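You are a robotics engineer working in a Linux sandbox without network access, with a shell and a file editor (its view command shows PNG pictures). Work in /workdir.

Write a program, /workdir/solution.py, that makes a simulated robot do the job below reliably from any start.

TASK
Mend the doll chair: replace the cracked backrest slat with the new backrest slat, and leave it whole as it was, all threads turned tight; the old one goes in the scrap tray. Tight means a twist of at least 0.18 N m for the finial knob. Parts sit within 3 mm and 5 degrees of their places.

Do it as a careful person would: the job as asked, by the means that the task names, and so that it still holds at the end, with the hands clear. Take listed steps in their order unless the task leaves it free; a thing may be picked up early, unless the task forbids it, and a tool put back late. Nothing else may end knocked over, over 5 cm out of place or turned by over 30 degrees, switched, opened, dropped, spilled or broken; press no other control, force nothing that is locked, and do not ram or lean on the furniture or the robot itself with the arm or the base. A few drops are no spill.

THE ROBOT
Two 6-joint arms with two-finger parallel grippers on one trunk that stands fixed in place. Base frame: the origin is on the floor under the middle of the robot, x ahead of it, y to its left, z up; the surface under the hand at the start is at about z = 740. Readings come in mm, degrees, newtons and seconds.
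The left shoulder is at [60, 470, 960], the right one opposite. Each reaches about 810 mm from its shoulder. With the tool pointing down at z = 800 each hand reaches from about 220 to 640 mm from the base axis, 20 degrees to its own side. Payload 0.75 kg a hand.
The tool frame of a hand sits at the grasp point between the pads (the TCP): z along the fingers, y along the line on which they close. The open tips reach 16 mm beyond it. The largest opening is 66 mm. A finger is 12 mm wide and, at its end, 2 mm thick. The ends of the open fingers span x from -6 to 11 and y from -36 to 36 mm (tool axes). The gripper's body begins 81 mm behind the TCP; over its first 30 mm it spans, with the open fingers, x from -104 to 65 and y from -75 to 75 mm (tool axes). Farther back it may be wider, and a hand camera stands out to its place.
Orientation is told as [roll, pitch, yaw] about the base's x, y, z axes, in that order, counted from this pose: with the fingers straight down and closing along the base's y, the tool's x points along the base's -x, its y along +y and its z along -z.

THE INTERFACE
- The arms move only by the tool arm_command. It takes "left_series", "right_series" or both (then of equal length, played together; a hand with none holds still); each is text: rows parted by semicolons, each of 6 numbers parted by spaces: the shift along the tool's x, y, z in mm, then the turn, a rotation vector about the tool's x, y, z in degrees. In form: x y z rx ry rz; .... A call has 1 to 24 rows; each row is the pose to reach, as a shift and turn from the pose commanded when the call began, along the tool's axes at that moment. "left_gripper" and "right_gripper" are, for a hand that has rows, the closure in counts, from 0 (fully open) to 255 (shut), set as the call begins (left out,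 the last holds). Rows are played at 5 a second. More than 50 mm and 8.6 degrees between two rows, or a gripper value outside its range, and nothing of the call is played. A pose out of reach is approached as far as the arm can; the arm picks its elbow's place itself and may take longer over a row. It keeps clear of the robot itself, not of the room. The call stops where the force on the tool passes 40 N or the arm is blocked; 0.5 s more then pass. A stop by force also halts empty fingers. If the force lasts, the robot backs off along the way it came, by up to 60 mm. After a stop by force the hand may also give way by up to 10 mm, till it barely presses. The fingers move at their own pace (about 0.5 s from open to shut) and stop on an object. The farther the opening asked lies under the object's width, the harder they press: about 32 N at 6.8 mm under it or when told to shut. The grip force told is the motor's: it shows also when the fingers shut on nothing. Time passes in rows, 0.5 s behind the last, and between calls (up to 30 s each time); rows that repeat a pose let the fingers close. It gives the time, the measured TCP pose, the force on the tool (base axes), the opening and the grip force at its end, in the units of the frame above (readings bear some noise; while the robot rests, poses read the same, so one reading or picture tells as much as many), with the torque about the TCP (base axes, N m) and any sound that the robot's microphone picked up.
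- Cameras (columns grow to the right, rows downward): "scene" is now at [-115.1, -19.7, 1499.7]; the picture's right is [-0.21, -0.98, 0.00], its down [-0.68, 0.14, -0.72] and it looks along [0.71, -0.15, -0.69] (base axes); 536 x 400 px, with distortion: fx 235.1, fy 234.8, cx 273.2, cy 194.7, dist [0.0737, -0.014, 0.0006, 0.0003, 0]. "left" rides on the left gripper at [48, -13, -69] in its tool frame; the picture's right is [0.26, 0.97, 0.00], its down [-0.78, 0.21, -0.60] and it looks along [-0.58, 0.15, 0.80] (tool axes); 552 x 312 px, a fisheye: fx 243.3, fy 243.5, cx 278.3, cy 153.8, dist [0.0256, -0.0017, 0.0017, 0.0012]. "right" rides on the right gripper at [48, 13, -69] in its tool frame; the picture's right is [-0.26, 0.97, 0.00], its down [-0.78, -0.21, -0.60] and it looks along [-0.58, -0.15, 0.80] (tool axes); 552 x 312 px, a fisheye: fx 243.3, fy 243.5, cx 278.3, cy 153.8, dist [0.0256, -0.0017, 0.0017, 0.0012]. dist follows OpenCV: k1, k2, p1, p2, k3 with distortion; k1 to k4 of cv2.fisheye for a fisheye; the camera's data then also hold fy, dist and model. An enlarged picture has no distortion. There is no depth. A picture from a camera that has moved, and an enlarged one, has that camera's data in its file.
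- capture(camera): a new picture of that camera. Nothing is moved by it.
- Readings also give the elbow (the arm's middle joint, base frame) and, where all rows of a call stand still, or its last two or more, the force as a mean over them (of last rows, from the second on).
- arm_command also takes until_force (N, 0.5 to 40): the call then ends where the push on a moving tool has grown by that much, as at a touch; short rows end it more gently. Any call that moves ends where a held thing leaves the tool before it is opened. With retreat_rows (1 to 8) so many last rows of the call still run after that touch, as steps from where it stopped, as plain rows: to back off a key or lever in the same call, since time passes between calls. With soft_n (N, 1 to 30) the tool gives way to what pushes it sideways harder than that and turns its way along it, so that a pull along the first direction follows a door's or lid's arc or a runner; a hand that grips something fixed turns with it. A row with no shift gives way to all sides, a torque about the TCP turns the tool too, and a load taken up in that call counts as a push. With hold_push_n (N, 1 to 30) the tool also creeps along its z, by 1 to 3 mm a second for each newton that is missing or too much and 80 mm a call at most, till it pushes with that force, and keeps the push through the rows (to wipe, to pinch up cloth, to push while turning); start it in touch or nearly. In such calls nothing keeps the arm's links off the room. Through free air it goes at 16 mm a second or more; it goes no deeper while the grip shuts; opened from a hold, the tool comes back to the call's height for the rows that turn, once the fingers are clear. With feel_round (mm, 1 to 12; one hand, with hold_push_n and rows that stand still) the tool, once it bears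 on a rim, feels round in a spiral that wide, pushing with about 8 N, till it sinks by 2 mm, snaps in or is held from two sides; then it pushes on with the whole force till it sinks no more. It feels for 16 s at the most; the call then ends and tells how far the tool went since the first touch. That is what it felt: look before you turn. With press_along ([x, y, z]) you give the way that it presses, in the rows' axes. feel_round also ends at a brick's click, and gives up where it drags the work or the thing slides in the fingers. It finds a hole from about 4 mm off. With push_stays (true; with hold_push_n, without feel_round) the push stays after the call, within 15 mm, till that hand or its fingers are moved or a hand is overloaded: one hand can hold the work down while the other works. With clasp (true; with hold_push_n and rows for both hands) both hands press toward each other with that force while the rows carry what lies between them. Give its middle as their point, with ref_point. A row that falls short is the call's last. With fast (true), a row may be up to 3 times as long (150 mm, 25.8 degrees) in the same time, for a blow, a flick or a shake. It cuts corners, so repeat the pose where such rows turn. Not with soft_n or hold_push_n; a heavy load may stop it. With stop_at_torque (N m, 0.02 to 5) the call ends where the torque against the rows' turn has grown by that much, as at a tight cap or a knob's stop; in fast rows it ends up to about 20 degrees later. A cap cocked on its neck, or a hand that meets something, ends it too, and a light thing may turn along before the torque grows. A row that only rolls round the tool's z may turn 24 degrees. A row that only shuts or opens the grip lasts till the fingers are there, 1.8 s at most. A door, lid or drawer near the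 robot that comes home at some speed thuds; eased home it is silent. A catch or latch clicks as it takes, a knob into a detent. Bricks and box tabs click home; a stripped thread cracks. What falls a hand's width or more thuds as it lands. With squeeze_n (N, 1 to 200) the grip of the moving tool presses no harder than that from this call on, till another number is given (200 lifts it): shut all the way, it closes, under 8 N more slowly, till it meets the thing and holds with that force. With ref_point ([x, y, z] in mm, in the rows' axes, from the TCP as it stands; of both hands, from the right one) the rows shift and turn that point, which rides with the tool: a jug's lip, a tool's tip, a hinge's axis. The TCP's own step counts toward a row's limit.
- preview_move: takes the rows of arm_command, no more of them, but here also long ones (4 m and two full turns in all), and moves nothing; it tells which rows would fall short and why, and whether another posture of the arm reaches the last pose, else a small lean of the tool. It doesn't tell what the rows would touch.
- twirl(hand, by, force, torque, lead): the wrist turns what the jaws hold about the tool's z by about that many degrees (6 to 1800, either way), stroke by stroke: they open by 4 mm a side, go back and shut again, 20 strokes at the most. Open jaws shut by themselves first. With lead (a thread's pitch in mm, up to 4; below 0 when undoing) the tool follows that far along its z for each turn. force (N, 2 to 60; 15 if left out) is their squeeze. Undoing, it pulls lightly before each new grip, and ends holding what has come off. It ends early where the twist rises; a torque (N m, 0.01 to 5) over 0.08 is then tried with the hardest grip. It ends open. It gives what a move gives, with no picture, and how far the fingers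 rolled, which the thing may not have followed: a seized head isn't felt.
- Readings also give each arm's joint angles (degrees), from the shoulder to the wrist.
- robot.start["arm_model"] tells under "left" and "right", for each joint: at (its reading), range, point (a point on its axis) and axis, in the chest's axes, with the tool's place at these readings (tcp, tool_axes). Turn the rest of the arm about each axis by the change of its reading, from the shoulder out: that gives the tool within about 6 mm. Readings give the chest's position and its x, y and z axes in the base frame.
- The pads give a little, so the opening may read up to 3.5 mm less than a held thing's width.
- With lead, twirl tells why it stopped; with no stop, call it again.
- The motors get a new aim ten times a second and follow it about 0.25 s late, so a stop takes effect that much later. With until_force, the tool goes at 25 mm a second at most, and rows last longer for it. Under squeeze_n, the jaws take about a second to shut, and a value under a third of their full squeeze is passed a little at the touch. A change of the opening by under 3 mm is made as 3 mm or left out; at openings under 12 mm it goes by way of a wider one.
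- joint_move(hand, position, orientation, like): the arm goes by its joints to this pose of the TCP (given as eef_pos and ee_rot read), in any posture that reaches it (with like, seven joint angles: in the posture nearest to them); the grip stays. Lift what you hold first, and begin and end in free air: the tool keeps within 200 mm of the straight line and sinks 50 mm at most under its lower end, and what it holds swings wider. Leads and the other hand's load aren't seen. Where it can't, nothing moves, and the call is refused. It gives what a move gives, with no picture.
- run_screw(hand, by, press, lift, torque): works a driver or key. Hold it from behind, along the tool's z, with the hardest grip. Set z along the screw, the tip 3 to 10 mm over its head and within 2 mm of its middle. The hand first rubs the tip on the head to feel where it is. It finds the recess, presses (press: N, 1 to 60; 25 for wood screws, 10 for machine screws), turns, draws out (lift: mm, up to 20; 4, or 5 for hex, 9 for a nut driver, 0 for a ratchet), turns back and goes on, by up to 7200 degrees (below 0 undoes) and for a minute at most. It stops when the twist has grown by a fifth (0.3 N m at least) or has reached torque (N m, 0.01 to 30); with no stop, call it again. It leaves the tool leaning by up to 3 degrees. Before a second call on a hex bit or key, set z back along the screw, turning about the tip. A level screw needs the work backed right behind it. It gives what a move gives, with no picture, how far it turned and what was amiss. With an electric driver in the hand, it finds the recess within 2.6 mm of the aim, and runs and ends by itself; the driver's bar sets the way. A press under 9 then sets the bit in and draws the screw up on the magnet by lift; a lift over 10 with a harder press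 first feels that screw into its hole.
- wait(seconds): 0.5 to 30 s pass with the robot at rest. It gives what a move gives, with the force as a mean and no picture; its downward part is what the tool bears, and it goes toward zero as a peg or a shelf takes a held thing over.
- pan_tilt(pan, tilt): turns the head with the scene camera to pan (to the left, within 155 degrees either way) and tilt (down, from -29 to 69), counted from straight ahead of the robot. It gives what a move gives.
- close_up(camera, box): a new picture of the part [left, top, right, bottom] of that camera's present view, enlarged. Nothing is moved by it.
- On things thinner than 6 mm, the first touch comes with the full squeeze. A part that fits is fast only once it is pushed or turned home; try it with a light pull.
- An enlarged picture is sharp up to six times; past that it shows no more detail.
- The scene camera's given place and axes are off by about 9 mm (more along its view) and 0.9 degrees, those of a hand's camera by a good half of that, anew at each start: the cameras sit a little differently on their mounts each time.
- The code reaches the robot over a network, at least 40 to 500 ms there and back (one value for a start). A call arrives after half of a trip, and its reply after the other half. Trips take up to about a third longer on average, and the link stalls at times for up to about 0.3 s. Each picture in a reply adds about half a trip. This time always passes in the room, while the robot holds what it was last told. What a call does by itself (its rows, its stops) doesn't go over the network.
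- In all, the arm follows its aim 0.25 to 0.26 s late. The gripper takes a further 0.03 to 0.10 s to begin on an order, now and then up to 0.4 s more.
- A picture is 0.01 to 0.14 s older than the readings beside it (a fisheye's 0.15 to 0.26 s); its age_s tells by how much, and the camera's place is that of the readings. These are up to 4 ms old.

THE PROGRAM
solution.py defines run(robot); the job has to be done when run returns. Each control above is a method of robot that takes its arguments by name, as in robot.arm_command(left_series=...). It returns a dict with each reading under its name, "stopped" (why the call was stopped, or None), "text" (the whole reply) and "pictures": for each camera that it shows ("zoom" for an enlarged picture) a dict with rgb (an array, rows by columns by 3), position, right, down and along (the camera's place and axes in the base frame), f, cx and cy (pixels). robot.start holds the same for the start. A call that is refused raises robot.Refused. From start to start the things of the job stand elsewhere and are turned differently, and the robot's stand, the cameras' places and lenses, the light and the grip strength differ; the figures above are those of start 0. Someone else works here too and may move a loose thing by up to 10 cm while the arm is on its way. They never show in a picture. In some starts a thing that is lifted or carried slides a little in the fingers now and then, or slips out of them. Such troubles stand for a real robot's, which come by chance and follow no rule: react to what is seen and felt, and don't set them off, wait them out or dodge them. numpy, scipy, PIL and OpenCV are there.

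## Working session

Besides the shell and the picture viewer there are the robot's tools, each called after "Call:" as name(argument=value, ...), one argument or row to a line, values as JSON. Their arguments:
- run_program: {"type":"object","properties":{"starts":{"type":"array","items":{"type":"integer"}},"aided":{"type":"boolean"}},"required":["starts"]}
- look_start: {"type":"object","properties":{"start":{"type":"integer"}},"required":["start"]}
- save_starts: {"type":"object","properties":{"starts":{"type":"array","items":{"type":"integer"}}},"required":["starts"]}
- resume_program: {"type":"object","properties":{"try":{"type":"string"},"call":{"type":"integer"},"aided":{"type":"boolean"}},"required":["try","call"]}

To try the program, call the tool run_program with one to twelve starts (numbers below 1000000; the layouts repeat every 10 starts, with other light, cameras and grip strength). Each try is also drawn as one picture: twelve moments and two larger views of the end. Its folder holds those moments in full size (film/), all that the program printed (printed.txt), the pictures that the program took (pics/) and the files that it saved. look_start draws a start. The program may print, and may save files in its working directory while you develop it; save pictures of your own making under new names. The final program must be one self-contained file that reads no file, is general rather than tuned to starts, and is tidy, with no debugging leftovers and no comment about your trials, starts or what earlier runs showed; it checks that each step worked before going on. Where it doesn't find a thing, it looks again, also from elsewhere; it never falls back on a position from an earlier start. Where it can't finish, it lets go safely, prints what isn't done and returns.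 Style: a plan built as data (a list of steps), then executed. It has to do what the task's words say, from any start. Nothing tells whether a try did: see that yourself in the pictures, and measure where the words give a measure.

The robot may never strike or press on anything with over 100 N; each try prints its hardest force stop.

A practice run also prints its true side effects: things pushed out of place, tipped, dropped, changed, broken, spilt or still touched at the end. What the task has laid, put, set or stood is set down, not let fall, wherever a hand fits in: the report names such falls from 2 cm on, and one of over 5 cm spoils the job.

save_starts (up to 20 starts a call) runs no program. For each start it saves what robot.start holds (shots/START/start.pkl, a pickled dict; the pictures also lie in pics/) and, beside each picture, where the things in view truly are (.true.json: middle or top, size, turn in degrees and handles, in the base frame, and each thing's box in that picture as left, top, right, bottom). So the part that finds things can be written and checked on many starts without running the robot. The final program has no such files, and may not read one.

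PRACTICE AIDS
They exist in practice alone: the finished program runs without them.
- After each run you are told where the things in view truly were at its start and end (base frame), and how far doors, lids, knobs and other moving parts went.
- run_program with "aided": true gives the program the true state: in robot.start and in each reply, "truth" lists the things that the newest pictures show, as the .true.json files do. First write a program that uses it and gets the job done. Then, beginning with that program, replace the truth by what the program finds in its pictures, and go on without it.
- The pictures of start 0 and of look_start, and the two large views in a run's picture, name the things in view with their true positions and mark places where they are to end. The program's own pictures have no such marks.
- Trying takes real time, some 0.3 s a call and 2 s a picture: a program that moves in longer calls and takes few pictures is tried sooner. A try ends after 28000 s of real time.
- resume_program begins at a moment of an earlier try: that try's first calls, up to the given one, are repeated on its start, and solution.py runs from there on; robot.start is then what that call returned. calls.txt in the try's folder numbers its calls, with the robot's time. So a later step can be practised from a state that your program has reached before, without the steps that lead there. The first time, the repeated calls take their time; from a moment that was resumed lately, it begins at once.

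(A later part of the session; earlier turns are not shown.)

View /workdir/pics/sheet_scene.png

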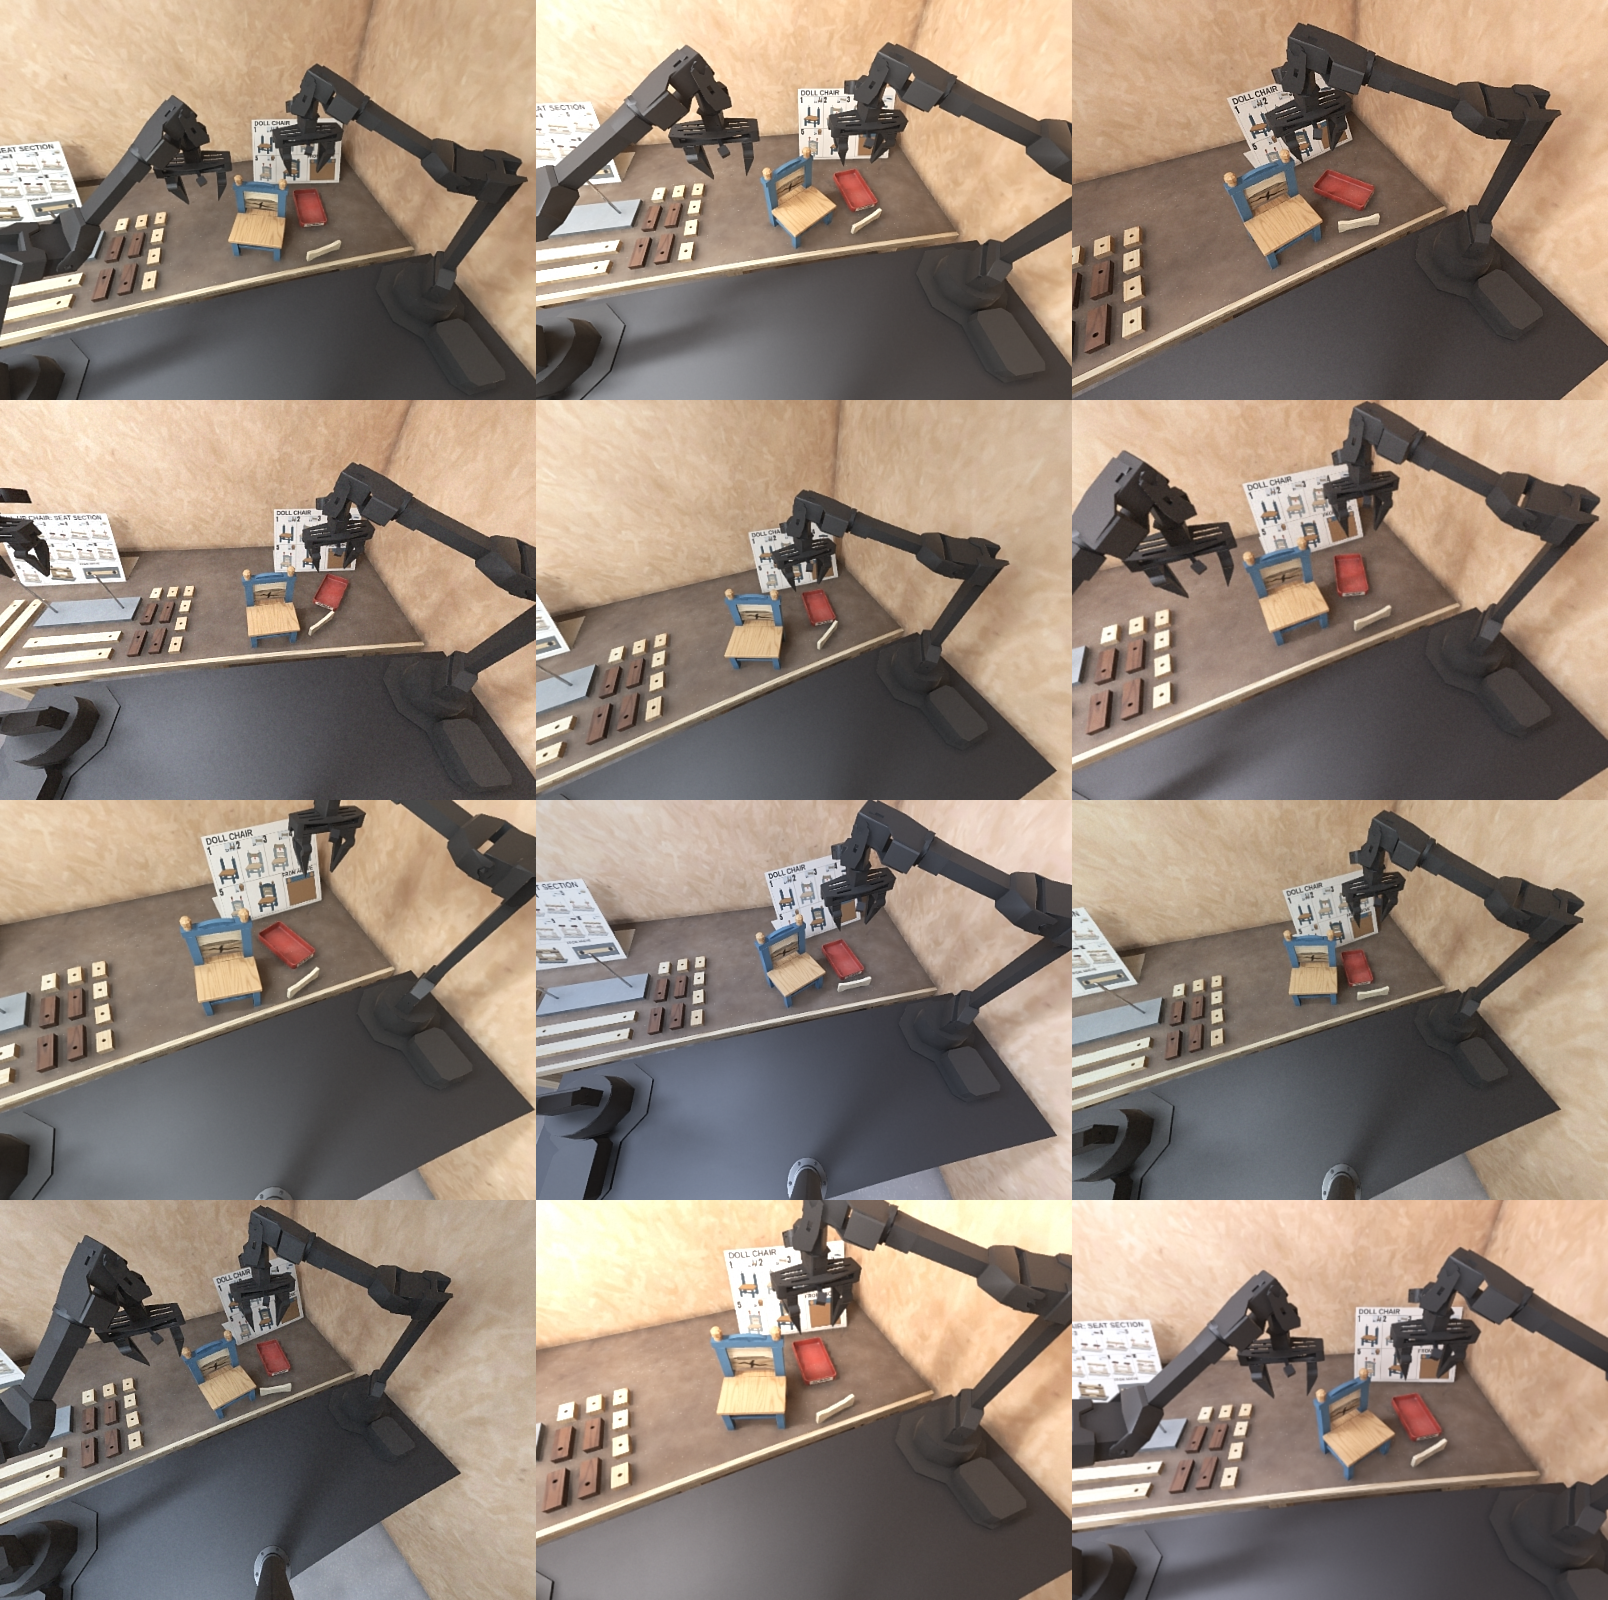

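```bash
cd /workdir; cat > solution.py <<'EOF'
import numpy as np
from PIL import Image
def run(robot):
    r=robot.close_up(camera="right", box=[185,175,365,305])
    print({k:(v if k!='rgb' else v.shape) for k,v in r['pictures']['zoom'].items()})
    print(r['text'])
    r=robot.close_up(camera="right", box=[190,235,280,290])
    r=robot.close_up(camera="right", box=[270,230,360,290])
    r=robot.close_up(camera="right", box=[270,180,360,240])
    r=robot.close_up(camera="right", box=[190,180,280,240])
    r=robot.close_up(camera="scene", box=[210,165,310,270])
    print({k:(v if k!='rgb' else v.shape) for k,v in r['pictures']['zoom'].items()})
    r=robot.close_up(camera="right", box=[285,85,405,180])
    r=robot.close_up(camera="right", box=[175,5,265,70])
    r=robot.close_up(camera="left", box=[120,120,220,230])
EOF
```

```text
(no output)
```

Call:
run_program(
  starts=[0],
  aided=true,
)

```text
start 0: the program ran to its end; ended at 5 s after 9 calls; force stops 0; side effects: none; picture: runs/002_start0/film.png
truly, at the start (base frame, mm): doll chair middle [397.0, -81.0, 864.0], turned -111.0 degrees; backrest slat middle [297.0, -301.0, 763.0], turned -79.0 degrees; backrest slat middle [457.0, -104.0, 937.0], turned -111.0 degrees; crest rail middle [457.0, -104.0, 977.0], turned -111.0 degrees; finial knob middle [483.0, -33.0, 998.0], turned -111.0 degrees; finial knob middle [430.0, -174.0, 998.0], turned -111.0 degrees; cracked backrest slat middle [457.0, -104.0, 891.0], turned -111.0 degrees; doll scrap top [522.0, -321.0, 744.0], turned -97.0 degrees
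truly, at the end (base frame, mm): doll chair middle [397.0, -81.0, 864.0], turned -111.0 degrees; backrest slat middle [297.0, -301.0, 763.0], turned -79.0 degrees; backrest slat middle [457.0, -104.0, 937.0], turned -111.0 degrees; crest rail middle [457.0, -104.0, 977.0], turned -111.0 degrees; finial knob middle [483.0, -33.0, 998.0], turned -111.0 degrees; finial knob middle [430.0, -174.0, 998.0], turned -111.0 degrees; cracked backrest slat middle [457.0, -104.0, 891.0], turned -111.0 degrees; doll scrap top [522.0, -321.0, 744.0], turned -97.0 degrees
{'position': array([ 251.3, -177.4, 1231.2]), 'right': array([ 0.252 ,  0.9676, -0.0166]), 'down': array([ 0.784 , -0.1941,  0.5896]), 'along': array([ 0.5673, -0.1616, -0.8075]), 'f': 622.5, 'cx': 287.0, 'cy': 16.2, 'age_s': 0.177, 'rgb': (552, 552, 3)}
2.56 times; it has an f, cx and cy of its own
{'position': array([-115.1,  -19.7, 1499.7]), 'right': array([-0.2097, -0.9778,  0.    ]), 'down': array([-0.6756,  0.1449, -0.7229]), 'along': array([ 0.7068, -0.1516, -0.6909]), 'f': 890.2, 'cx': 317.5, 'cy': 112.4, 'age_s': 0.081, 'rgb': (396, 536, 3)}
```

```bash
cd /workdir; ls runs/002_start0 runs/002_start0/pics; cat runs/002_start0/calls.txt | head -3; python3 -c "
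from PIL import Image
import glob,numpy as np
fs=sorted(glob.glob('runs/002_start0/pics/*zoom.png'))
ims=[Image.open(f) for f in fs]
print([i.size for i in ims])
W=Image.new('RGB',(1104,1104))
for k,i in enumerate(ims[1:5]): W.paste(i,((k%2)*552,(k//2)*552))
W.save('pics/a.png')
W=Image.new('RGB',(1104,1104))
for k,i in enumerate(ims[5:9]): W.paste(i,((k%2)*552,(k//2)*552))
W.save('pics/b.png')
ims[0].rotate(180).save('pics/c.png')
Image.open('pics/a.png').rotate(180).save('pics/a.png')
"
```

```text
runs/002_start0:
calls.txt
film
film.png
pics
printed.txt
solution.py

runs/002_start0/pics:
000_left.json
000_left.png
000_right.json
000_right.png
000_scene.json
000_scene.png
001_zoom.json
001_zoom.png
002_zoom.json
002_zoom.png
003_zoom.json
003_zoom.png
004_zoom.json
004_zoom.png
005_zoom.json
005_zoom.png
006_zoom.json
006_zoom.png
007_zoom.json
007_zoom.png
008_zoom.json
008_zoom.png
009_zoom.json
009_zoom.png
1 0.2 s close_up
2 0.8 s close_up
3 1.4 s close_up
[(552, 552), (552, 552), (552, 552), (552, 552), (552, 552), (536, 396), (552, 552), (552, 552), (552, 552)]
```

View /workdir/pics/a.png

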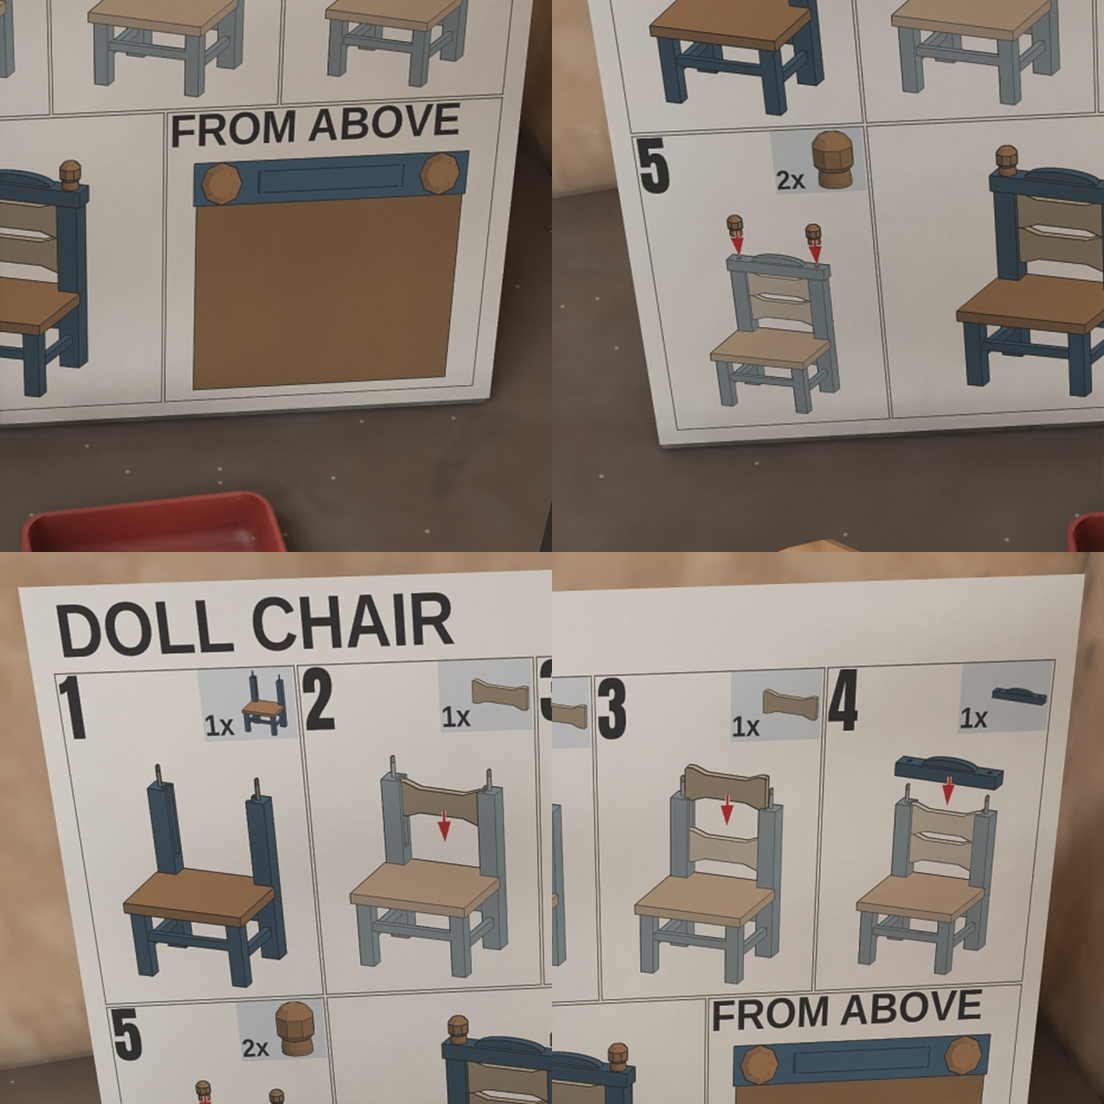

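View /workdir/pics/b.png

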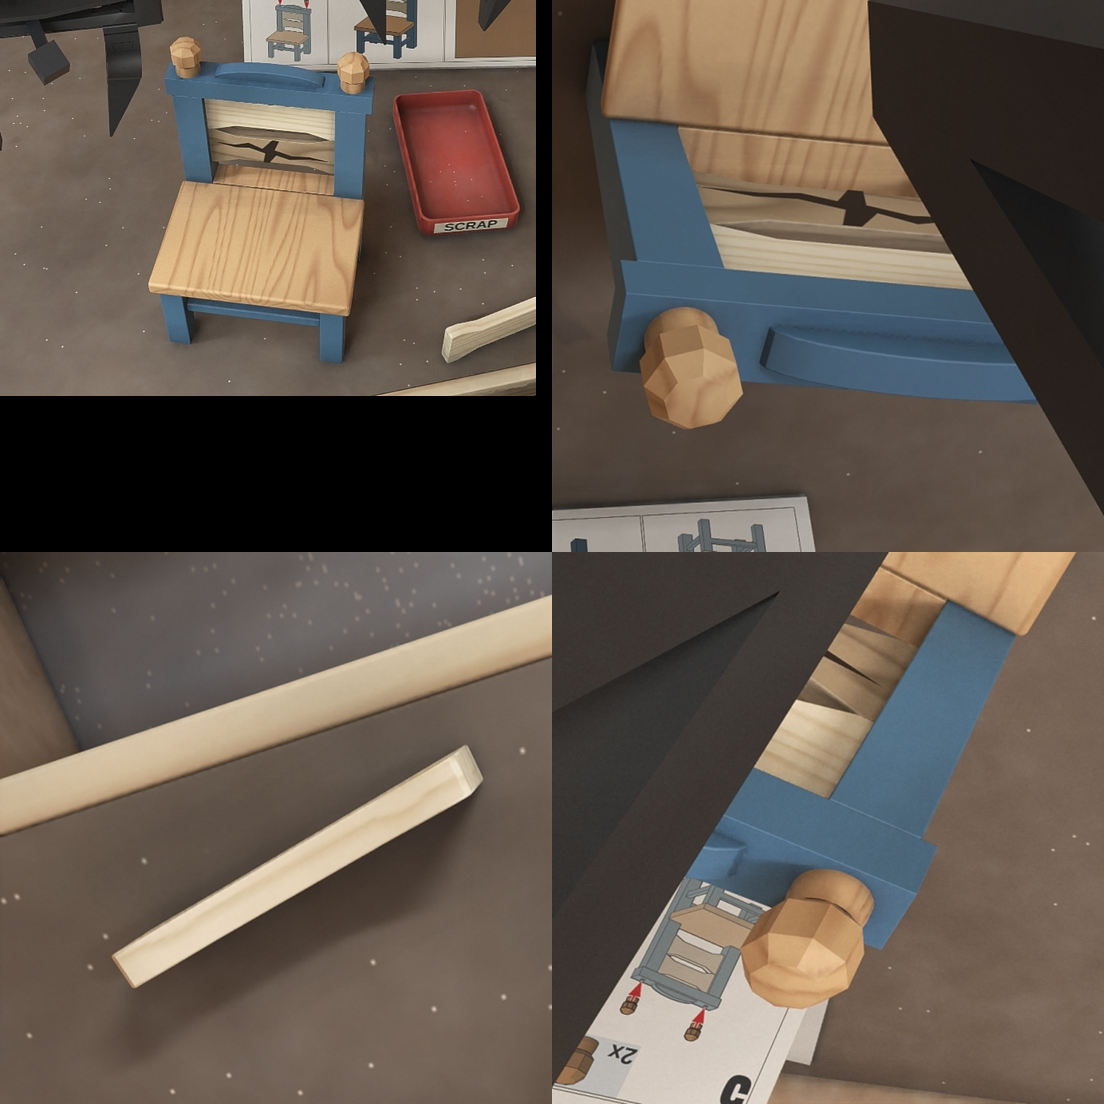

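```bash
cd /workdir; cat > solution.py <<'EOF'
import numpy as np
from PIL import Image
def run(robot):
    r=robot.close_up(camera="scene", box=[120,80,250,215])
    r=robot.close_up(camera="scene", box=[250,60,370,190])
    r=robot.close_up(camera="scene", box=[140,130,430,310])
    print(robot.preview_move(right_series="-184 158 162 0 0 0")['text'])
    print(robot.preview_move(right_series="-132 17 132 0 0 0")['text'])
    r=robot.arm_command(right_series="0 -25 0 0 0 0;0 -50 0 0 0 0", right_gripper=255)
    print(r['text']); print(r.keys(), r['pictures'].keys())
    r=robot.capture(camera="right")
    print(r['text']); print(r.keys(), r['pictures'].keys())
    r=robot.arm_command(right_series="0 25 0 0 0 0;0 50 0 0 0 0", right_gripper=150)
    print(r['right_eef_pos'],r['right_ee_rot'],r['right_opening'],r['right_ft_force'])
    r=robot.wait(seconds=1)
    print(r['right_eef_pos'],r['right_ee_rot'],r['right_opening'],r['right_ft_force'])
    r=robot.joint_move(hand="right",position=[330,-200,1050],orientation=[0,0,90])
    print(r['right_eef_pos'],r['right_ee_rot'],r['right_opening'],r['right_ft_force'],r['right_joint angles'])
    r=robot.close_up(camera="scene", box=[250,80,390,230])
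EOF
```

```text
(no output)
```

Call:
run_program(
  starts=[0],
  aided=true,
)

```text
start 0: the program ran to its end; ended at 11 s after 11 calls; force stops 0; side effects: none; picture: runs/003_start0/film.png
truly, at the start (base frame, mm): doll chair middle [397.0, -81.0, 864.0], turned -111.0 degrees; backrest slat middle [297.0, -301.0, 763.0], turned -79.0 degrees; backrest slat middle [457.0, -104.0, 937.0], turned -111.0 degrees; crest rail middle [457.0, -104.0, 977.0], turned -111.0 degrees; finial knob middle [483.0, -33.0, 998.0], turned -111.0 degrees; finial knob middle [430.0, -174.0, 998.0], turned -111.0 degrees; cracked backrest slat middle [457.0, -104.0, 891.0], turned -111.0 degrees; doll scrap top [522.0, -321.0, 744.0], turned -97.0 degrees
truly, at the end (base frame, mm): doll chair middle [397.0, -81.0, 864.0], turned -111.0 degrees; backrest slat middle [297.0, -301.0, 763.0], turned -79.0 degrees; backrest slat middle [457.0, -104.0, 937.0], turned -111.0 degrees; crest rail middle [457.0, -104.0, 977.0], turned -111.0 degrees; finial knob middle [483.0, -33.0, 998.0], turned -111.0 degrees; finial knob middle [430.0, -174.0, 998.0], turned -111.0 degrees; cracked backrest slat middle [457.0, -104.0, 891.0], turned -111.0 degrees; doll scrap top [522.0, -321.0, 744.0], turned -97.0 degrees; scrap tray middle [522.0, -321.0, 755.0], turned -97.0 degrees
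right hand would fall short: row 1 (row 1: the arm is stretched; short by 94.0 mm and 0.0 degrees; no clear posture reaches the last pose from here; it does with the tool turned by [21.0, -21.0, 0.0] degrees about the base axes)
every row is in reach
time: 3.6
left_eef_pos: [285.0, 56.1, 1129.7]
left_ee_rot: [1.3, 0.6, -0.1]
left_ft_force: [-1.6, 3.1, -2.3]
left_torque: [-0.07, 0.0, -0.03]
left_opening: 66.0
left_finger_force: 0.0
left_joint angles: [61.5, 35.2, 0.0, 23.0, 0.0, 123.3, 61.3]
left_elbow: [165.8, 275.1, 1170.9]
right_eef_pos: [298.4, -240.0, 1160.1]
right_ee_rot: [-0.8, 0.8, -0.1]
right_ft_force: [1.6, 2.4, 2.1]
right_torque: [-0.02, 0.04, -0.03]
right_opening: 0.0
right_finger_force: 24.7
right_joint angles: [44.0, -1.5, 0.0, 72.3, 0.0, 110.3, 44.0]
right_elbow: [97.2, -433.9, 1260.9]
right joints allow a turn about the tool's z of: [130.0, -210.0]
chest position: [-0.1, 0.1, 960.1]
chest axes: [[1.0, 0.0, 0.0], [0.0, 1.0, 0.0], [0.0, 0.0, 1.0]]
head pan, tilt: [-12.1, 43.7]
dict_keys(['stopped', 'text', 'time', 'left_eef_pos', 'left_ee_rot', 'left_ft_force', 'left_torque', 'left_opening', 'left_finger_force', 'left_joint angles', 'left_elbow', 'right_eef_pos', 'right_ee_rot', 'right_ft_force', 'right_torque', 'right_opening', 'right_finger_force', 'right_joint angles', 'right_elbow', "right joints allow a turn about the tool's z of", 'chest position', 'chest axes', 'head pan, tilt', 'truth', 'pictures']) dict_keys([])
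taken
dict_keys(['stopped', 'text', 'taken', 'truth', 'pictures']) dict_keys(['right'])
[298.2, -195.5, 1160.6] [-0.8, 0.8, 0.2] 27.0 [-2.8, -3.4, -2.8]
[298.4, -195.1, 1161.1] [-0.8, 0.8, 0.1] 27.0 [-3.0, -2.6, -2.7]
[329.3, -197.8, 1043.5] [0.9, 1.0, 89.9] 27.0 [1.4, 2.5, 1.9] [45.3, 5.4, 0.0, 86.5, -0.1, 89.5, -44.6]
```

```bash
cd /workdir; cat > sheet.py <<'EOF'
import sys,glob
from PIL import Image
# usage: sheet.py out cols scale files...
out,cols,sc=sys.argv[1],int(sys.argv[2]),float(sys.argv[3])
ims=[Image.open(f).convert('RGB') for f in sys.argv[4:]]
ims=[i.resize((int(i.width*sc),int(i.height*sc)),Image.LANCZOS) if sc!=1 else i for i in ims]
w=max(i.width for i in ims);h=max(i.height for i in ims)
W=Image.new('RGB',(w*cols,h*((len(ims)+cols-1)//cols)))
for k,i in enumerate(ims): W.paste(i,((k%cols)*w,(k//cols)*h))
W.save(out)
EOF
ls runs/003_start0/pics/*.png; python3 sheet.py pics/a.png 3 1 runs/003_start0/pics/*zoom.png runs/003_start0/pics/00[1-9]_right.png
```

```text
runs/003_start0/pics/000_left.png
runs/003_start0/pics/000_right.png
runs/003_start0/pics/000_scene.png
runs/003_start0/pics/001_zoom.png
runs/003_start0/pics/002_zoom.png
runs/003_start0/pics/003_zoom.png
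runs/003_start0/pics/007_right.png
runs/003_start0/pics/012_zoom.png
```

View /workdir/pics/a.png

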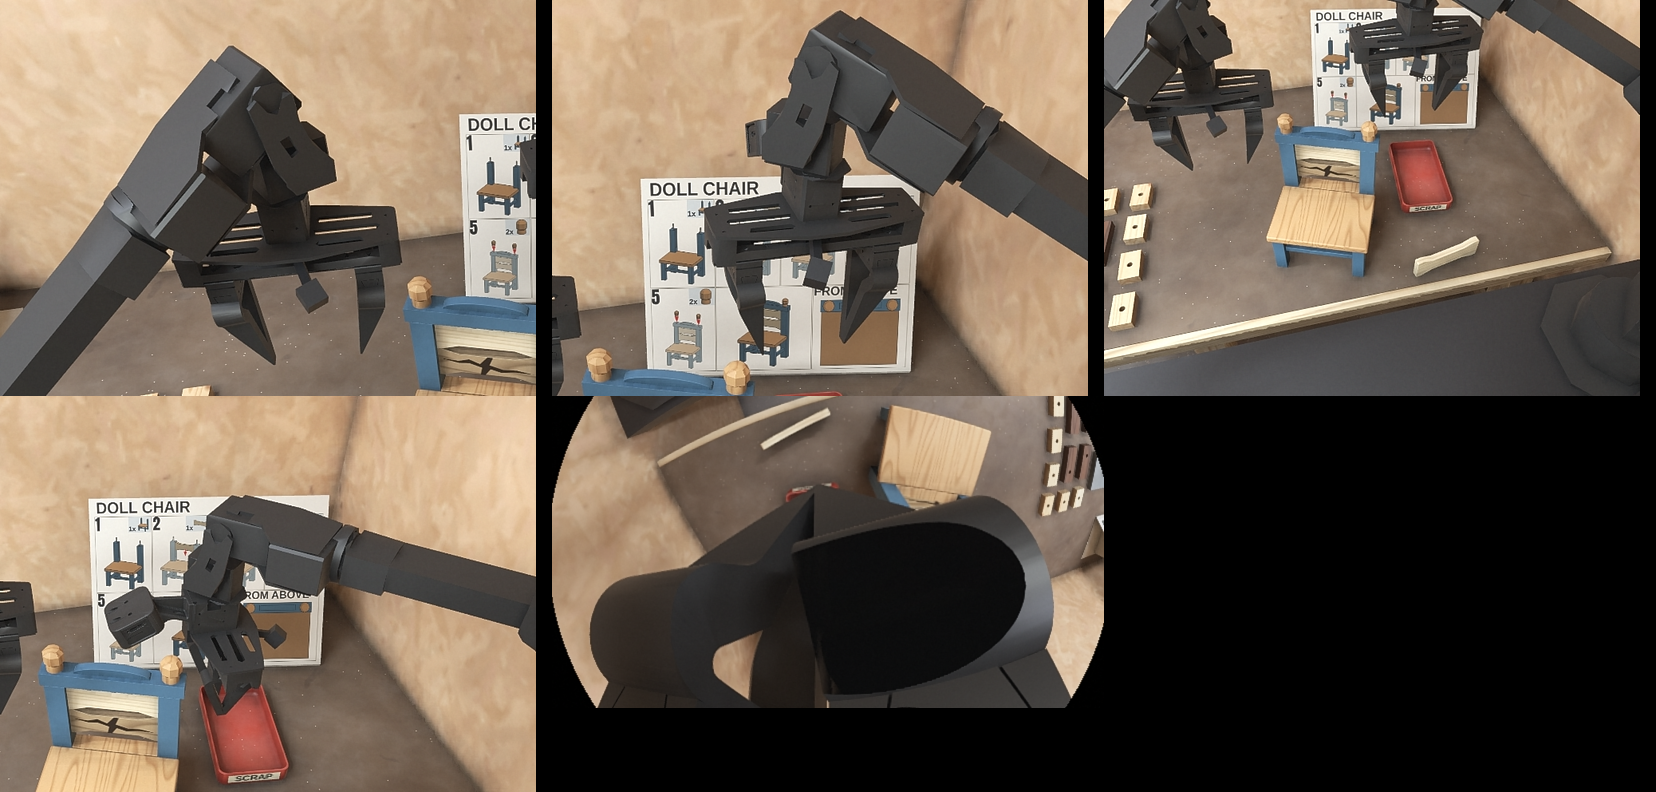

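```bash
mkdir -p /workdir/dev && cd /workdir && cat > dev/base.py <<'EOF'
import pickle
import numpy as np
import cv2
from scipy.spatial.transform import Rotation as Rot
np.set_printoptions(precision=2, suppress=True, linewidth=160)
R0 = np.diag([-1.0, 1.0, -1.0])
def pose(R=None, p=(0, 0, 0)):
    T = np.eye(4)
    if R is not None: T[:3, :3] = R
    T[:3, 3] = p
    return T
def rotv(v): return cv2.Rodrigues(np.asarray(v, float))[0]
def logr(R): return Rot.from_matrix(R).as_rotvec()
def rz(d): return rotv([0, 0, np.radians(d)])
def ry(d): return rotv([0, np.radians(d), 0])
def rx(d): return rotv([np.radians(d), 0, 0])
def inv(T): return pose(T[:3, :3].T, -T[:3, :3].T @ T[:3, 3])
def from_rpy(p, rpy): return pose(Rot.from_euler('xyz', rpy, degrees=True).as_matrix() @ R0, p)
def to_rpy(T): return Rot.from_matrix(T[:3, :3] @ R0.T).as_euler('xyz', degrees=True)
def read_pose(r, h): return from_rpy(r[h + '_eef_pos'], r[h + '_ee_rot'])
J6 = [0, 1, 3, 4, 5, 6]
class Kin:
    def __init__(s, start, hand):
        m = start['arm_model'][hand]
        chest = np.array([0, 0, 960.])
        s.q0 = np.radians(np.array(m['at'])[J6])
        s.pt = np.array(m['point'])[J6] + chest
        s.ax = np.array(m['axis'])[J6]; s.ax /= np.linalg.norm(s.ax, axis=1)[:, None]
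        s.lim = np.radians(np.array(m['range'])[J6])
        s.T0 = pose(Rot.from_matrix(np.array(m['tool_axes']).T).as_matrix(), np.array(m['tcp']) + chest)
    def chain(s, q):
        T = np.eye(4); A = []; P = []
        for i in range(6):
            A.append(T[:3, :3] @ s.ax[i]); P.append(T[:3, :3] @ s.pt[i] + T[:3, 3])
            R = rotv(s.ax[i] * (q[i] - s.q0[i]))
            T = T @ pose(R, s.pt[i] - R @ s.pt[i])
        return T @ s.T0, np.array(A), np.array(P)
    def fk(s, q): return s.chain(q)[0]
    def jac(s, q):
        T, A, P = s.chain(q)
        return T, np.vstack([np.cross(A, T[:3, 3] - P).T, A.T])
    def ik(s, T, q, n=40):
        q = np.array(q, float)
        for _ in range(n):
            F, J = s.jac(q)
            e = np.r_[T[:3, 3] - F[:3, 3], 200 * logr(T[:3, :3] @ F[:3, :3].T)]
            if np.abs(e).max() < 1e-4: break
            J[3:] *= 200
            d = np.linalg.solve(J.T @ J + 4 * np.eye(6), J.T @ e)
            q += d * min(1, 0.4 / np.abs(d).max())
        return q, np.abs(e).max()
class Arm:
    def __init__(s, robot, hand, log=None):
        s.robot, s.h = robot, hand
        s.kin = Kin(robot.start, hand) if 'arm_model' in robot.start else None
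        s.r = robot.start
        s.cmd = read_pose(s.r, hand)
        s.log = log if log is not None else []
    def took(s, r, tag=''):
        s.r = r
        s.log.append(dict(tag=tag, hand=s.h, cmd=s.cmd.copy(), **{k: v for k, v in r.items() if k not in ('pictures', 'truth')}))
        return r
    @property
    def T(s): return read_pose(s.r, s.h)
    @property
    def q(s): return np.radians(np.array(s.r[s.h + '_joint angles'])[J6])
    def rows(s, Ts, grip=None, tag='', **kw):
        out = []
        for T in Ts:
            D = inv(s.cmd) @ T
            out.append(' '.join('%.3f' % v for v in np.r_[D[:3, 3], np.degrees(logr(D[:3, :3]))]))
        a = {s.h + '_series': ';'.join(out)}
        if grip is not None: a[s.h + '_gripper'] = int(grip)
        r = s.robot.arm_command(**a, **kw)
        s.cmd = Ts[-1].copy()
        return s.took(r, tag)
    def line(s, T, step=30., turn=7., hold=0, **kw):
        A = s.cmd
        w = logr(T[:3, :3] @ A[:3, :3].T); d = T[:3, 3] - A[:3, 3]
        n = max(1, int(np.ceil(max(np.linalg.norm(d) / step, np.degrees(np.linalg.norm(w)) / turn))))
        Ts = [pose(rotv(w * k / n) @ A[:3, :3], A[:3, 3] + d * k / n) for k in range(1, n + 1)] + [T] * hold
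        for i in range(0, len(Ts), 24): r = s.rows(Ts[i:i + 24], **kw)
        return r
    def jump(s, T):
        r = s.robot.joint_move(hand=s.h, position=[float(v) for v in T[:3, 3]], orientation=[float(v) for v in to_rpy(T)])
        s.cmd = T.copy()
        return s.took(r, 'jump')
    def show(s, tag=''):
        r, h = s.r, s.h
        print(tag, r['time'], r[h + '_eef_pos'], r[h + '_ee_rot'], 'F', r[h + '_ft_force'], r[h + '_torque'], 'op', r[h + '_opening'], r[h + '_finger_force'], r['stopped'] or '')
EOF
cat > dev/e1.py <<'EOF'
def run(robot):
    a=Arm(robot,'right')
    T=from_rpy([350,-260,1040],[0,0,0])
    a.line(T)
    for ax in range(3):
        for d in [1]*8+[-1]*16+[1]*8:
            T=T.copy(); T[ax,3]+=d*1.5
            a.rows([T],tag='step%d'%ax)
    for k in range(4):
        a.took(robot.wait(seconds=2),'wait')
    for ax in range(3):
        for d in [1]*4+[-1]*8+[1]*4:
            v=np.zeros(3); v[ax]=np.radians(0.5*d)
            T=T.copy(); T[:3,:3]=rotv(v)@T[:3,:3]
            a.rows([T],tag='turn%d'%ax)
    pickle.dump(dict(log=a.log,start={k:v for k,v in robot.start.items() if k!='pictures'}),open('log.pkl','wb'))
EOF
cat dev/base.py dev/e1.py > solution.py
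```

```text
(no output)
```

Call:
run_program(
  starts=[0],
  aided=true,
)

```text
start 0: the program ran to its end; ended at 172 s after 149 calls; force stops 0; side effects: none; picture: runs/004_start0/film.png
truly, at the start (base frame, mm): doll chair middle [397.0, -81.0, 864.0], turned -111.0 degrees; backrest slat middle [297.0, -301.0, 763.0], turned -79.0 degrees; backrest slat middle [457.0, -104.0, 937.0], turned -111.0 degrees; crest rail middle [457.0, -104.0, 977.0], turned -111.0 degrees; finial knob middle [483.0, -33.0, 998.0], turned -111.0 degrees; finial knob middle [430.0, -174.0, 998.0], turned -111.0 degrees; cracked backrest slat middle [457.0, -104.0, 891.0], turned -111.0 degrees; doll scrap top [522.0, -321.0, 744.0], turned -97.0 degrees
truly, at the end (base frame, mm): doll chair middle [397.0, -81.0, 864.0], turned -111.0 degrees; backrest slat middle [297.0, -301.0, 763.0], turned -79.0 degrees; backrest slat middle [457.0, -104.0, 937.0], turned -111.0 degrees; crest rail middle [457.0, -104.0, 977.0], turned -111.0 degrees; finial knob middle [483.0, -33.0, 998.0], turned -111.0 degrees; finial knob middle [430.0, -174.0, 998.0], turned -111.0 degrees; cracked backrest slat middle [457.0, -104.0, 891.0], turned -111.0 degrees; doll scrap top [522.0, -321.0, 744.0], turned -97.0 degrees; scrap tray middle [522.0, -321.0, 755.0], turned -97.0 degrees
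```

```bash
cd /workdir; python3 -c "import matplotlib; print(matplotlib.__version__)"; cat > dev/a1.py <<'EOF'
exec(open('dev/base.py').read())
d=pickle.load(open('runs/004_start0/log.pkl','rb'))
k=Kin(d['start'],'right')
rows=[]
for e in d['log']:
    q=np.radians(np.array(e['right_joint angles'])[J6])
    T=read_pose(e,'right')
    qm,_=k.ik(T,q); qc,_=k.ik(e['cmd'],q)
    rows.append(np.r_[e['time'],e['cmd'][:3,3],T[:3,3],np.degrees(qc),np.degrees(qm),np.degrees(q),e['right_ft_force']])
R=np.array(rows)
print('fk check',np.abs(R[:,13:19]-R[:,19:25]).max(0))
for i in list(range(0,104,2))+list(range(104,len(R),3)):
    r=R[i]; print(d['log'][i]['tag'],r[1:4],r[4:7]-r[1:4],r[7:13]-r[13:19],r[25:])
EOF
python3 dev/a1.py
```

```text
fk check [0.13 0.13 0.12 0.11 0.1  0.14]
 [ 350. -260. 1040.] [-0.2  0.4 -4.5] [ 0.11 -0.49 -0.28 -0.33  0.14 -0.16] [2.3 2.2 0.4]
step0 [ 353. -260. 1040.] [-2.4 -0.5 -3.9] [ 0.08  0.09 -0.85 -0.43  0.34 -0.09] [-1.5 -1.3 -1.6]
step0 [ 356. -260. 1040.] [-4.   0.  -1.1] [-0.18  0.52 -0.84 -0.34  0.19 -0.36] [-2.6 -1.2 -0.6]
step0 [ 359. -260. 1040.] [-3.5  0.2 -0.5] [-0.11  0.47 -0.66 -0.42  0.13 -0.19] [-3.  -2.4 -1.5]
step0 [ 362. -260. 1040.] [-3.4  0.9 -0.1] [-0.19  0.38 -0.49 -0.42  0.03 -0.27] [-2.  -1.8 -1. ]
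step0 [ 359. -260. 1040.] [-0.2  0.8  0. ] [ 0.11 -0.1   0.13 -0.42 -0.1   0.03] [0.6 0.8 0.6]
step0 [ 356. -260. 1040.] [ 2.1  0.3 -1.4] [ 0.35 -0.61  0.47 -0.37 -0.21  0.28] [2.1 1.1 1.2]
step0 [ 353. -260. 1040.] [ 3.4 -0.6 -2.9] [ 0.58 -0.82  0.43 -0.35 -0.11  0.4 ] [3.9 1.  0.1]
step0 [ 350. -260. 1040.] [ 2.8 -0.2 -3. ] [ 0.51 -0.82  0.41 -0.41 -0.16  0.34] [4.4 2.2 1.3]
step0 [ 347. -260. 1040.] [ 2.4 -1.5 -2.8] [ 0.65 -0.61  0.19 -0.41 -0.15  0.48] [2.9 3.  1.2]
step0 [ 344. -260. 1040.] [ 2.7 -0.5 -2.7] [ 0.52 -0.71  0.32 -0.35 -0.1   0.35] [3.  2.4 1.3]
step0 [ 341. -260. 1040.] [ 2.7 -0.5 -2.2] [ 0.53 -0.7   0.4  -0.36 -0.18  0.36] [1.9 1.2 1.5]
step0 [ 338. -260. 1040.] [ 2.3 -1.  -2.9] [ 0.56 -0.59  0.13 -0.36 -0.02  0.39] [3.1 1.2 1.1]
step0 [ 341. -260. 1040.] [-0.9 -0.8 -2.8] [ 0.22 -0.13 -0.39 -0.36  0.03  0.15] [-0.3  0.1 -1.1]
step0 [ 344. -260. 1040.] [-3.5 -0.8 -1.3] [-0.06  0.34 -0.65 -0.3  -0.09 -0.14] [-1.6 -0.8 -0.9]
step0 [ 347. -260. 1040.] [-3.6  0.  -0.4] [-0.15  0.46 -0.62 -0.34  0.04 -0.23] [-2.9 -2.3 -2. ]
step0 [ 350. -260. 1040.] [-3.   0.5  0.1] [-0.16  0.32 -0.37 -0.34 -0.08 -0.24] [-2.7 -2.3 -0.7]
step1 [ 350. -257. 1040.] [-1.1 -2.2  0.4] [ 0.37  0.34 -0.33 -0.34 -0.13  0.19] [-2.6 -1.1 -2.2]
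step1 [ 350. -254. 1040.] [-1.1 -3.9 -0.7] [ 0.57  0.42 -0.64 -0.32 -0.04  0.39] [-2.1 -2.3 -0.7]
step1 [ 350. -251. 1040.] [-1.  -3.1  0. ] [ 0.49  0.42 -0.51 -0.34 -0.03  0.41] [-2.9 -1.8 -1.7]
step1 [ 350. -248. 1040.] [-1.3 -3.4 -0.4] [ 0.49  0.5  -0.69 -0.34  0.07  0.41] [-2.7 -1.9 -1.2]
step1 [ 350. -251. 1040.] [-1.  -0.1 -0.1] [ 0.1   0.08 -0.12 -0.34 -0.08  0.03] [-0.8 -0.1 -0.8]
step1 [ 350. -254. 1040.] [-0.4  2.5 -0.1] [-0.17 -0.3   0.35 -0.34 -0.16 -0.25] [1.2 1.2 1. ]
step1 [ 350. -257. 1040.] [ 0.6  2.  -1.7] [-0.02 -0.51  0.29 -0.32 -0.04 -0.1 ] [2.6 2.7 1.6]
step1 [ 350. -260. 1040.] [-0.2  2.2 -3.1] [-0.15 -0.61  0.14 -0.27 -0.07 -0.33] [3.6 2.2 0.3]
step1 [ 350. -263. 1040.] [-0.3  2.6 -3.5] [-0.18 -0.7   0.16 -0.33 -0.09 -0.36] [2.8 2.8 1.5]
step1 [ 350. -266. 1040.] [ 0.4  2.2 -2.9] [-0.06 -0.66  0.23 -0.35 -0.06 -0.13] [2.6 2.  1.4]
step1 [ 350. -269. 1040.] [ 0.1  3.  -2.4] [-0.2  -0.69  0.36 -0.35 -0.16 -0.27] [2.  2.5 2.2]
step1 [ 350. -272. 1040.] [ 0.1  2.2 -2.9] [-0.09 -0.61  0.17 -0.34 -0.05 -0.17] [2.6 2.4 1.9]
step1 [ 350. -269. 1040.] [ 0.1 -0.9 -2.8] [ 0.32 -0.28 -0.2  -0.34 -0.01  0.15] [ 0.5 -0.2 -0.6]
step1 [ 350. -266. 1040.] [-1.3 -1.9 -2.5] [ 0.29  0.1  -0.6  -0.29  0.09  0.21] [-1.2 -1.5 -1.6]
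step1 [ 350. -263. 1040.] [-0.9 -3.5 -1.3] [ 0.55  0.32 -0.64 -0.31  0.04  0.48] [-2.  -2.2 -1.1]
step1 [ 350. -260. 1040.] [-1.4 -3.5  0. ] [ 0.48  0.57 -0.68 -0.28  0.06  0.3 ] [-2.3 -2.2 -1.6]
step2 [ 350. -260. 1043.] [-1.  -3.2 -0.4] [ 0.48  0.47 -0.64 -0.28  0.12  0.3 ] [-1.8 -2.  -1.1]
step2 [ 350. -260. 1046.] [-1.1 -2.3 -0.7] [ 0.35  0.39 -0.59 -0.28  0.16  0.17] [-3.4 -2.2 -1.2]
step2 [ 350. -260. 1049.] [-1.1 -2.3 -2.2] [ 0.39  0.32 -0.81 -0.34  0.36  0.2 ] [-1.6 -3.1 -1.6]
step2 [ 350. -260. 1052.] [-1.1 -2.1 -1.3] [ 0.36  0.31 -0.62 -0.34  0.18  0.17] [-2.3 -1.8 -1.7]
step2 [ 350. -260. 1049.] [-0.1 -1.1  1.8] [ 0.31  0.3  -0.02 -0.32 -0.05  0.13] [0.1 0.6 0.7]
step2 [ 350. -260. 1046.] [ 0.7 -0.6  3.2] [ 0.35  0.32  0.22 -0.37 -0.03  0.17] [ 0.7 -0.2  1.8]
step2 [ 350. -260. 1043.] [ 0.9 -0.2  3.2] [ 0.28  0.31  0.24 -0.31  0.04  0.1 ] [0.8 0.4 1.2]
step2 [ 350. -260. 1040.] [ 0.2 -0.7  2.2] [ 0.3   0.32  0.04 -0.35  0.02  0.13] [0.6 0.2 1. ]
step2 [ 350. -260. 1037.] [ 0.4 -0.5  3.5] [ 0.31  0.38  0.22 -0.37 -0.08  0.14] [ 1.  -0.2  1.2]
step2 [ 350. -260. 1034.] [ 0.7 -0.4  4.4] [ 0.29  0.39  0.37 -0.31 -0.17  0.12] [-0.9  0.2  1.5]
step2 [ 350. -260. 1031.] [ 0.6 -0.2  3.7] [ 0.24  0.29  0.36 -0.29 -0.2   0.07] [0.5 0.8 1.4]
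step2 [ 350. -260. 1028.] [ 0.4 -0.1  4.2] [ 0.26  0.37  0.37 -0.37 -0.22  0.09] [0.9 0.3 1.3]
step2 [ 350. -260. 1031.] [-0.2 -0.5  1.1] [ 0.23  0.26 -0.1  -0.33  0.08  0.06] [-0.9 -0.3  0.1]
step2 [ 350. -260. 1034.] [-1.7 -1.5 -1.7] [ 0.21  0.22 -0.59 -0.32  0.11  0.04] [-1.4 -2.2 -0.5]
step2 [ 350. -260. 1037.] [-1.7 -1.4 -1.9] [ 0.19  0.12 -0.51 -0.29 -0.02  0.01] [-2.5 -1.1 -1.3]
step2 [ 350. -260. 1040.] [-1.6 -1.3 -2.6] [ 0.18  0.09 -0.6  -0.29  0.11  0.  ] [-1.1 -1.3 -1.7]
wait [ 350. -260. 1040.] [-1.3 -1.  -1.8] [ 0.18  0.11 -0.48 -0.32  0.1   0.01] [-1.4 -0.1  0. ]
wait [ 350. -260. 1040.] [-1.1 -0.8 -1.3] [ 0.18  0.07 -0.33 -0.32 -0.   -0.  ] [-0.7 -0.6 -0.2]
turn0 [ 350. -260. 1040.] [-1.3  1.8 -1.1] [-0.3  -0.21  0.04 -0.09 -0.12 -0.5 ] [0.4 1.7 0.3]
turn0 [ 350. -260. 1040.] [ 0.4  1.7 -2.4] [-0.12 -0.62  0.28 -0.12 -0.17 -0.31] [2.7 2.  1.4]
turn0 [ 350. -260. 1040.] [-0.5 -1.4 -2.7] [ 0.51  0.02 -0.55 -0.68  0.26  0.46] [-0.1  0.1 -1.4]
turn0 [ 350. -260. 1040.] [-1.6 -2.  -0.9] [ 0.35  0.5  -0.77 -0.44  0.35  0.08] [-2.6 -2.1 -1.1]
turn0 [ 350. -260. 1040.] [-1.8 -0.9 -0.7] [-0.04  0.13 -0.29 -0.02 -0.2  -0.24] [-2.5 -1.7 -0.2]
turn0 [ 350. -260. 1040.] [ 0.   1.9 -2.2] [-0.08 -0.51  0.18 -0.3  -0.08 -0.16] [2.3 2.2 0.6]
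turn1 [ 350. -260. 1040.] [-2.7 -0.1 -1.1] [-0.08  0.38 -0.68 -0.28  0.25 -0.16] [-2.3 -1.2 -2. ]
turn1 [ 350. -260. 1040.] [ 0.7  0.1 -0.4] [ 0.21 -0.15  0.11 -0.28 -0.    0.22] [1.2 1.7 1. ]
turn1 [ 350. -260. 1040.] [ 2.1 -0.6 -2.8] [ 0.5  -0.67  0.26 -0.41 -0.16  0.43] [2.8 1.7 0.5]
turn1 [ 350. -260. 1040.] [ 1.7 -0.1 -2. ] [ 0.47 -0.51  0.24 -0.53 -0.08  0.31] [2.5 2.  1.7]
turn1 [ 350. -260. 1040.] [-2.2 -1.3 -2. ] [-0.02  0.31 -0.75 -0.04  0.22 -0.32] [-2.8 -1.7 -1.9]
turn2 [ 350. -260. 1040.] [-2.6 -0.1  0.1] [-0.06  0.47 -0.54 -0.3   0.16 -0.34] [-1.2 -0.6 -1.1]
turn2 [ 350. -260. 1040.] [-2.7 -0.5 -0.4] [-0.02  0.28 -0.41 -0.31 -0.14  0.3 ] [-2.6 -2.9 -1.7]
turn2 [ 350. -260. 1040.] [-1.8 -0.5 -0.1] [ 0.01  0.26 -0.33 -0.2  -0.03  0.22] [-1.7 -1.2  0.1]
turn2 [ 350. -260. 1040.] [-2.1 -0.1  0.1] [ 0.01  0.25 -0.28 -0.34 -0.09  0.53] [-1.9 -1.1 -2. ]
turn2 [ 350. -260. 1040.] [-1.8  0.  -0.1] [ 0.02  0.2  -0.25 -0.34 -0.06 -0.36] [0.6 0.  0. ]Traceback (most recent call last):
  File "<string>", line 1, in <module>
    import matplotlib; print(matplotlib.__version__)
    ^^^^^^^^^^^^^^^^^
ModuleNotFoundError: No module named 'matplotlib'
```

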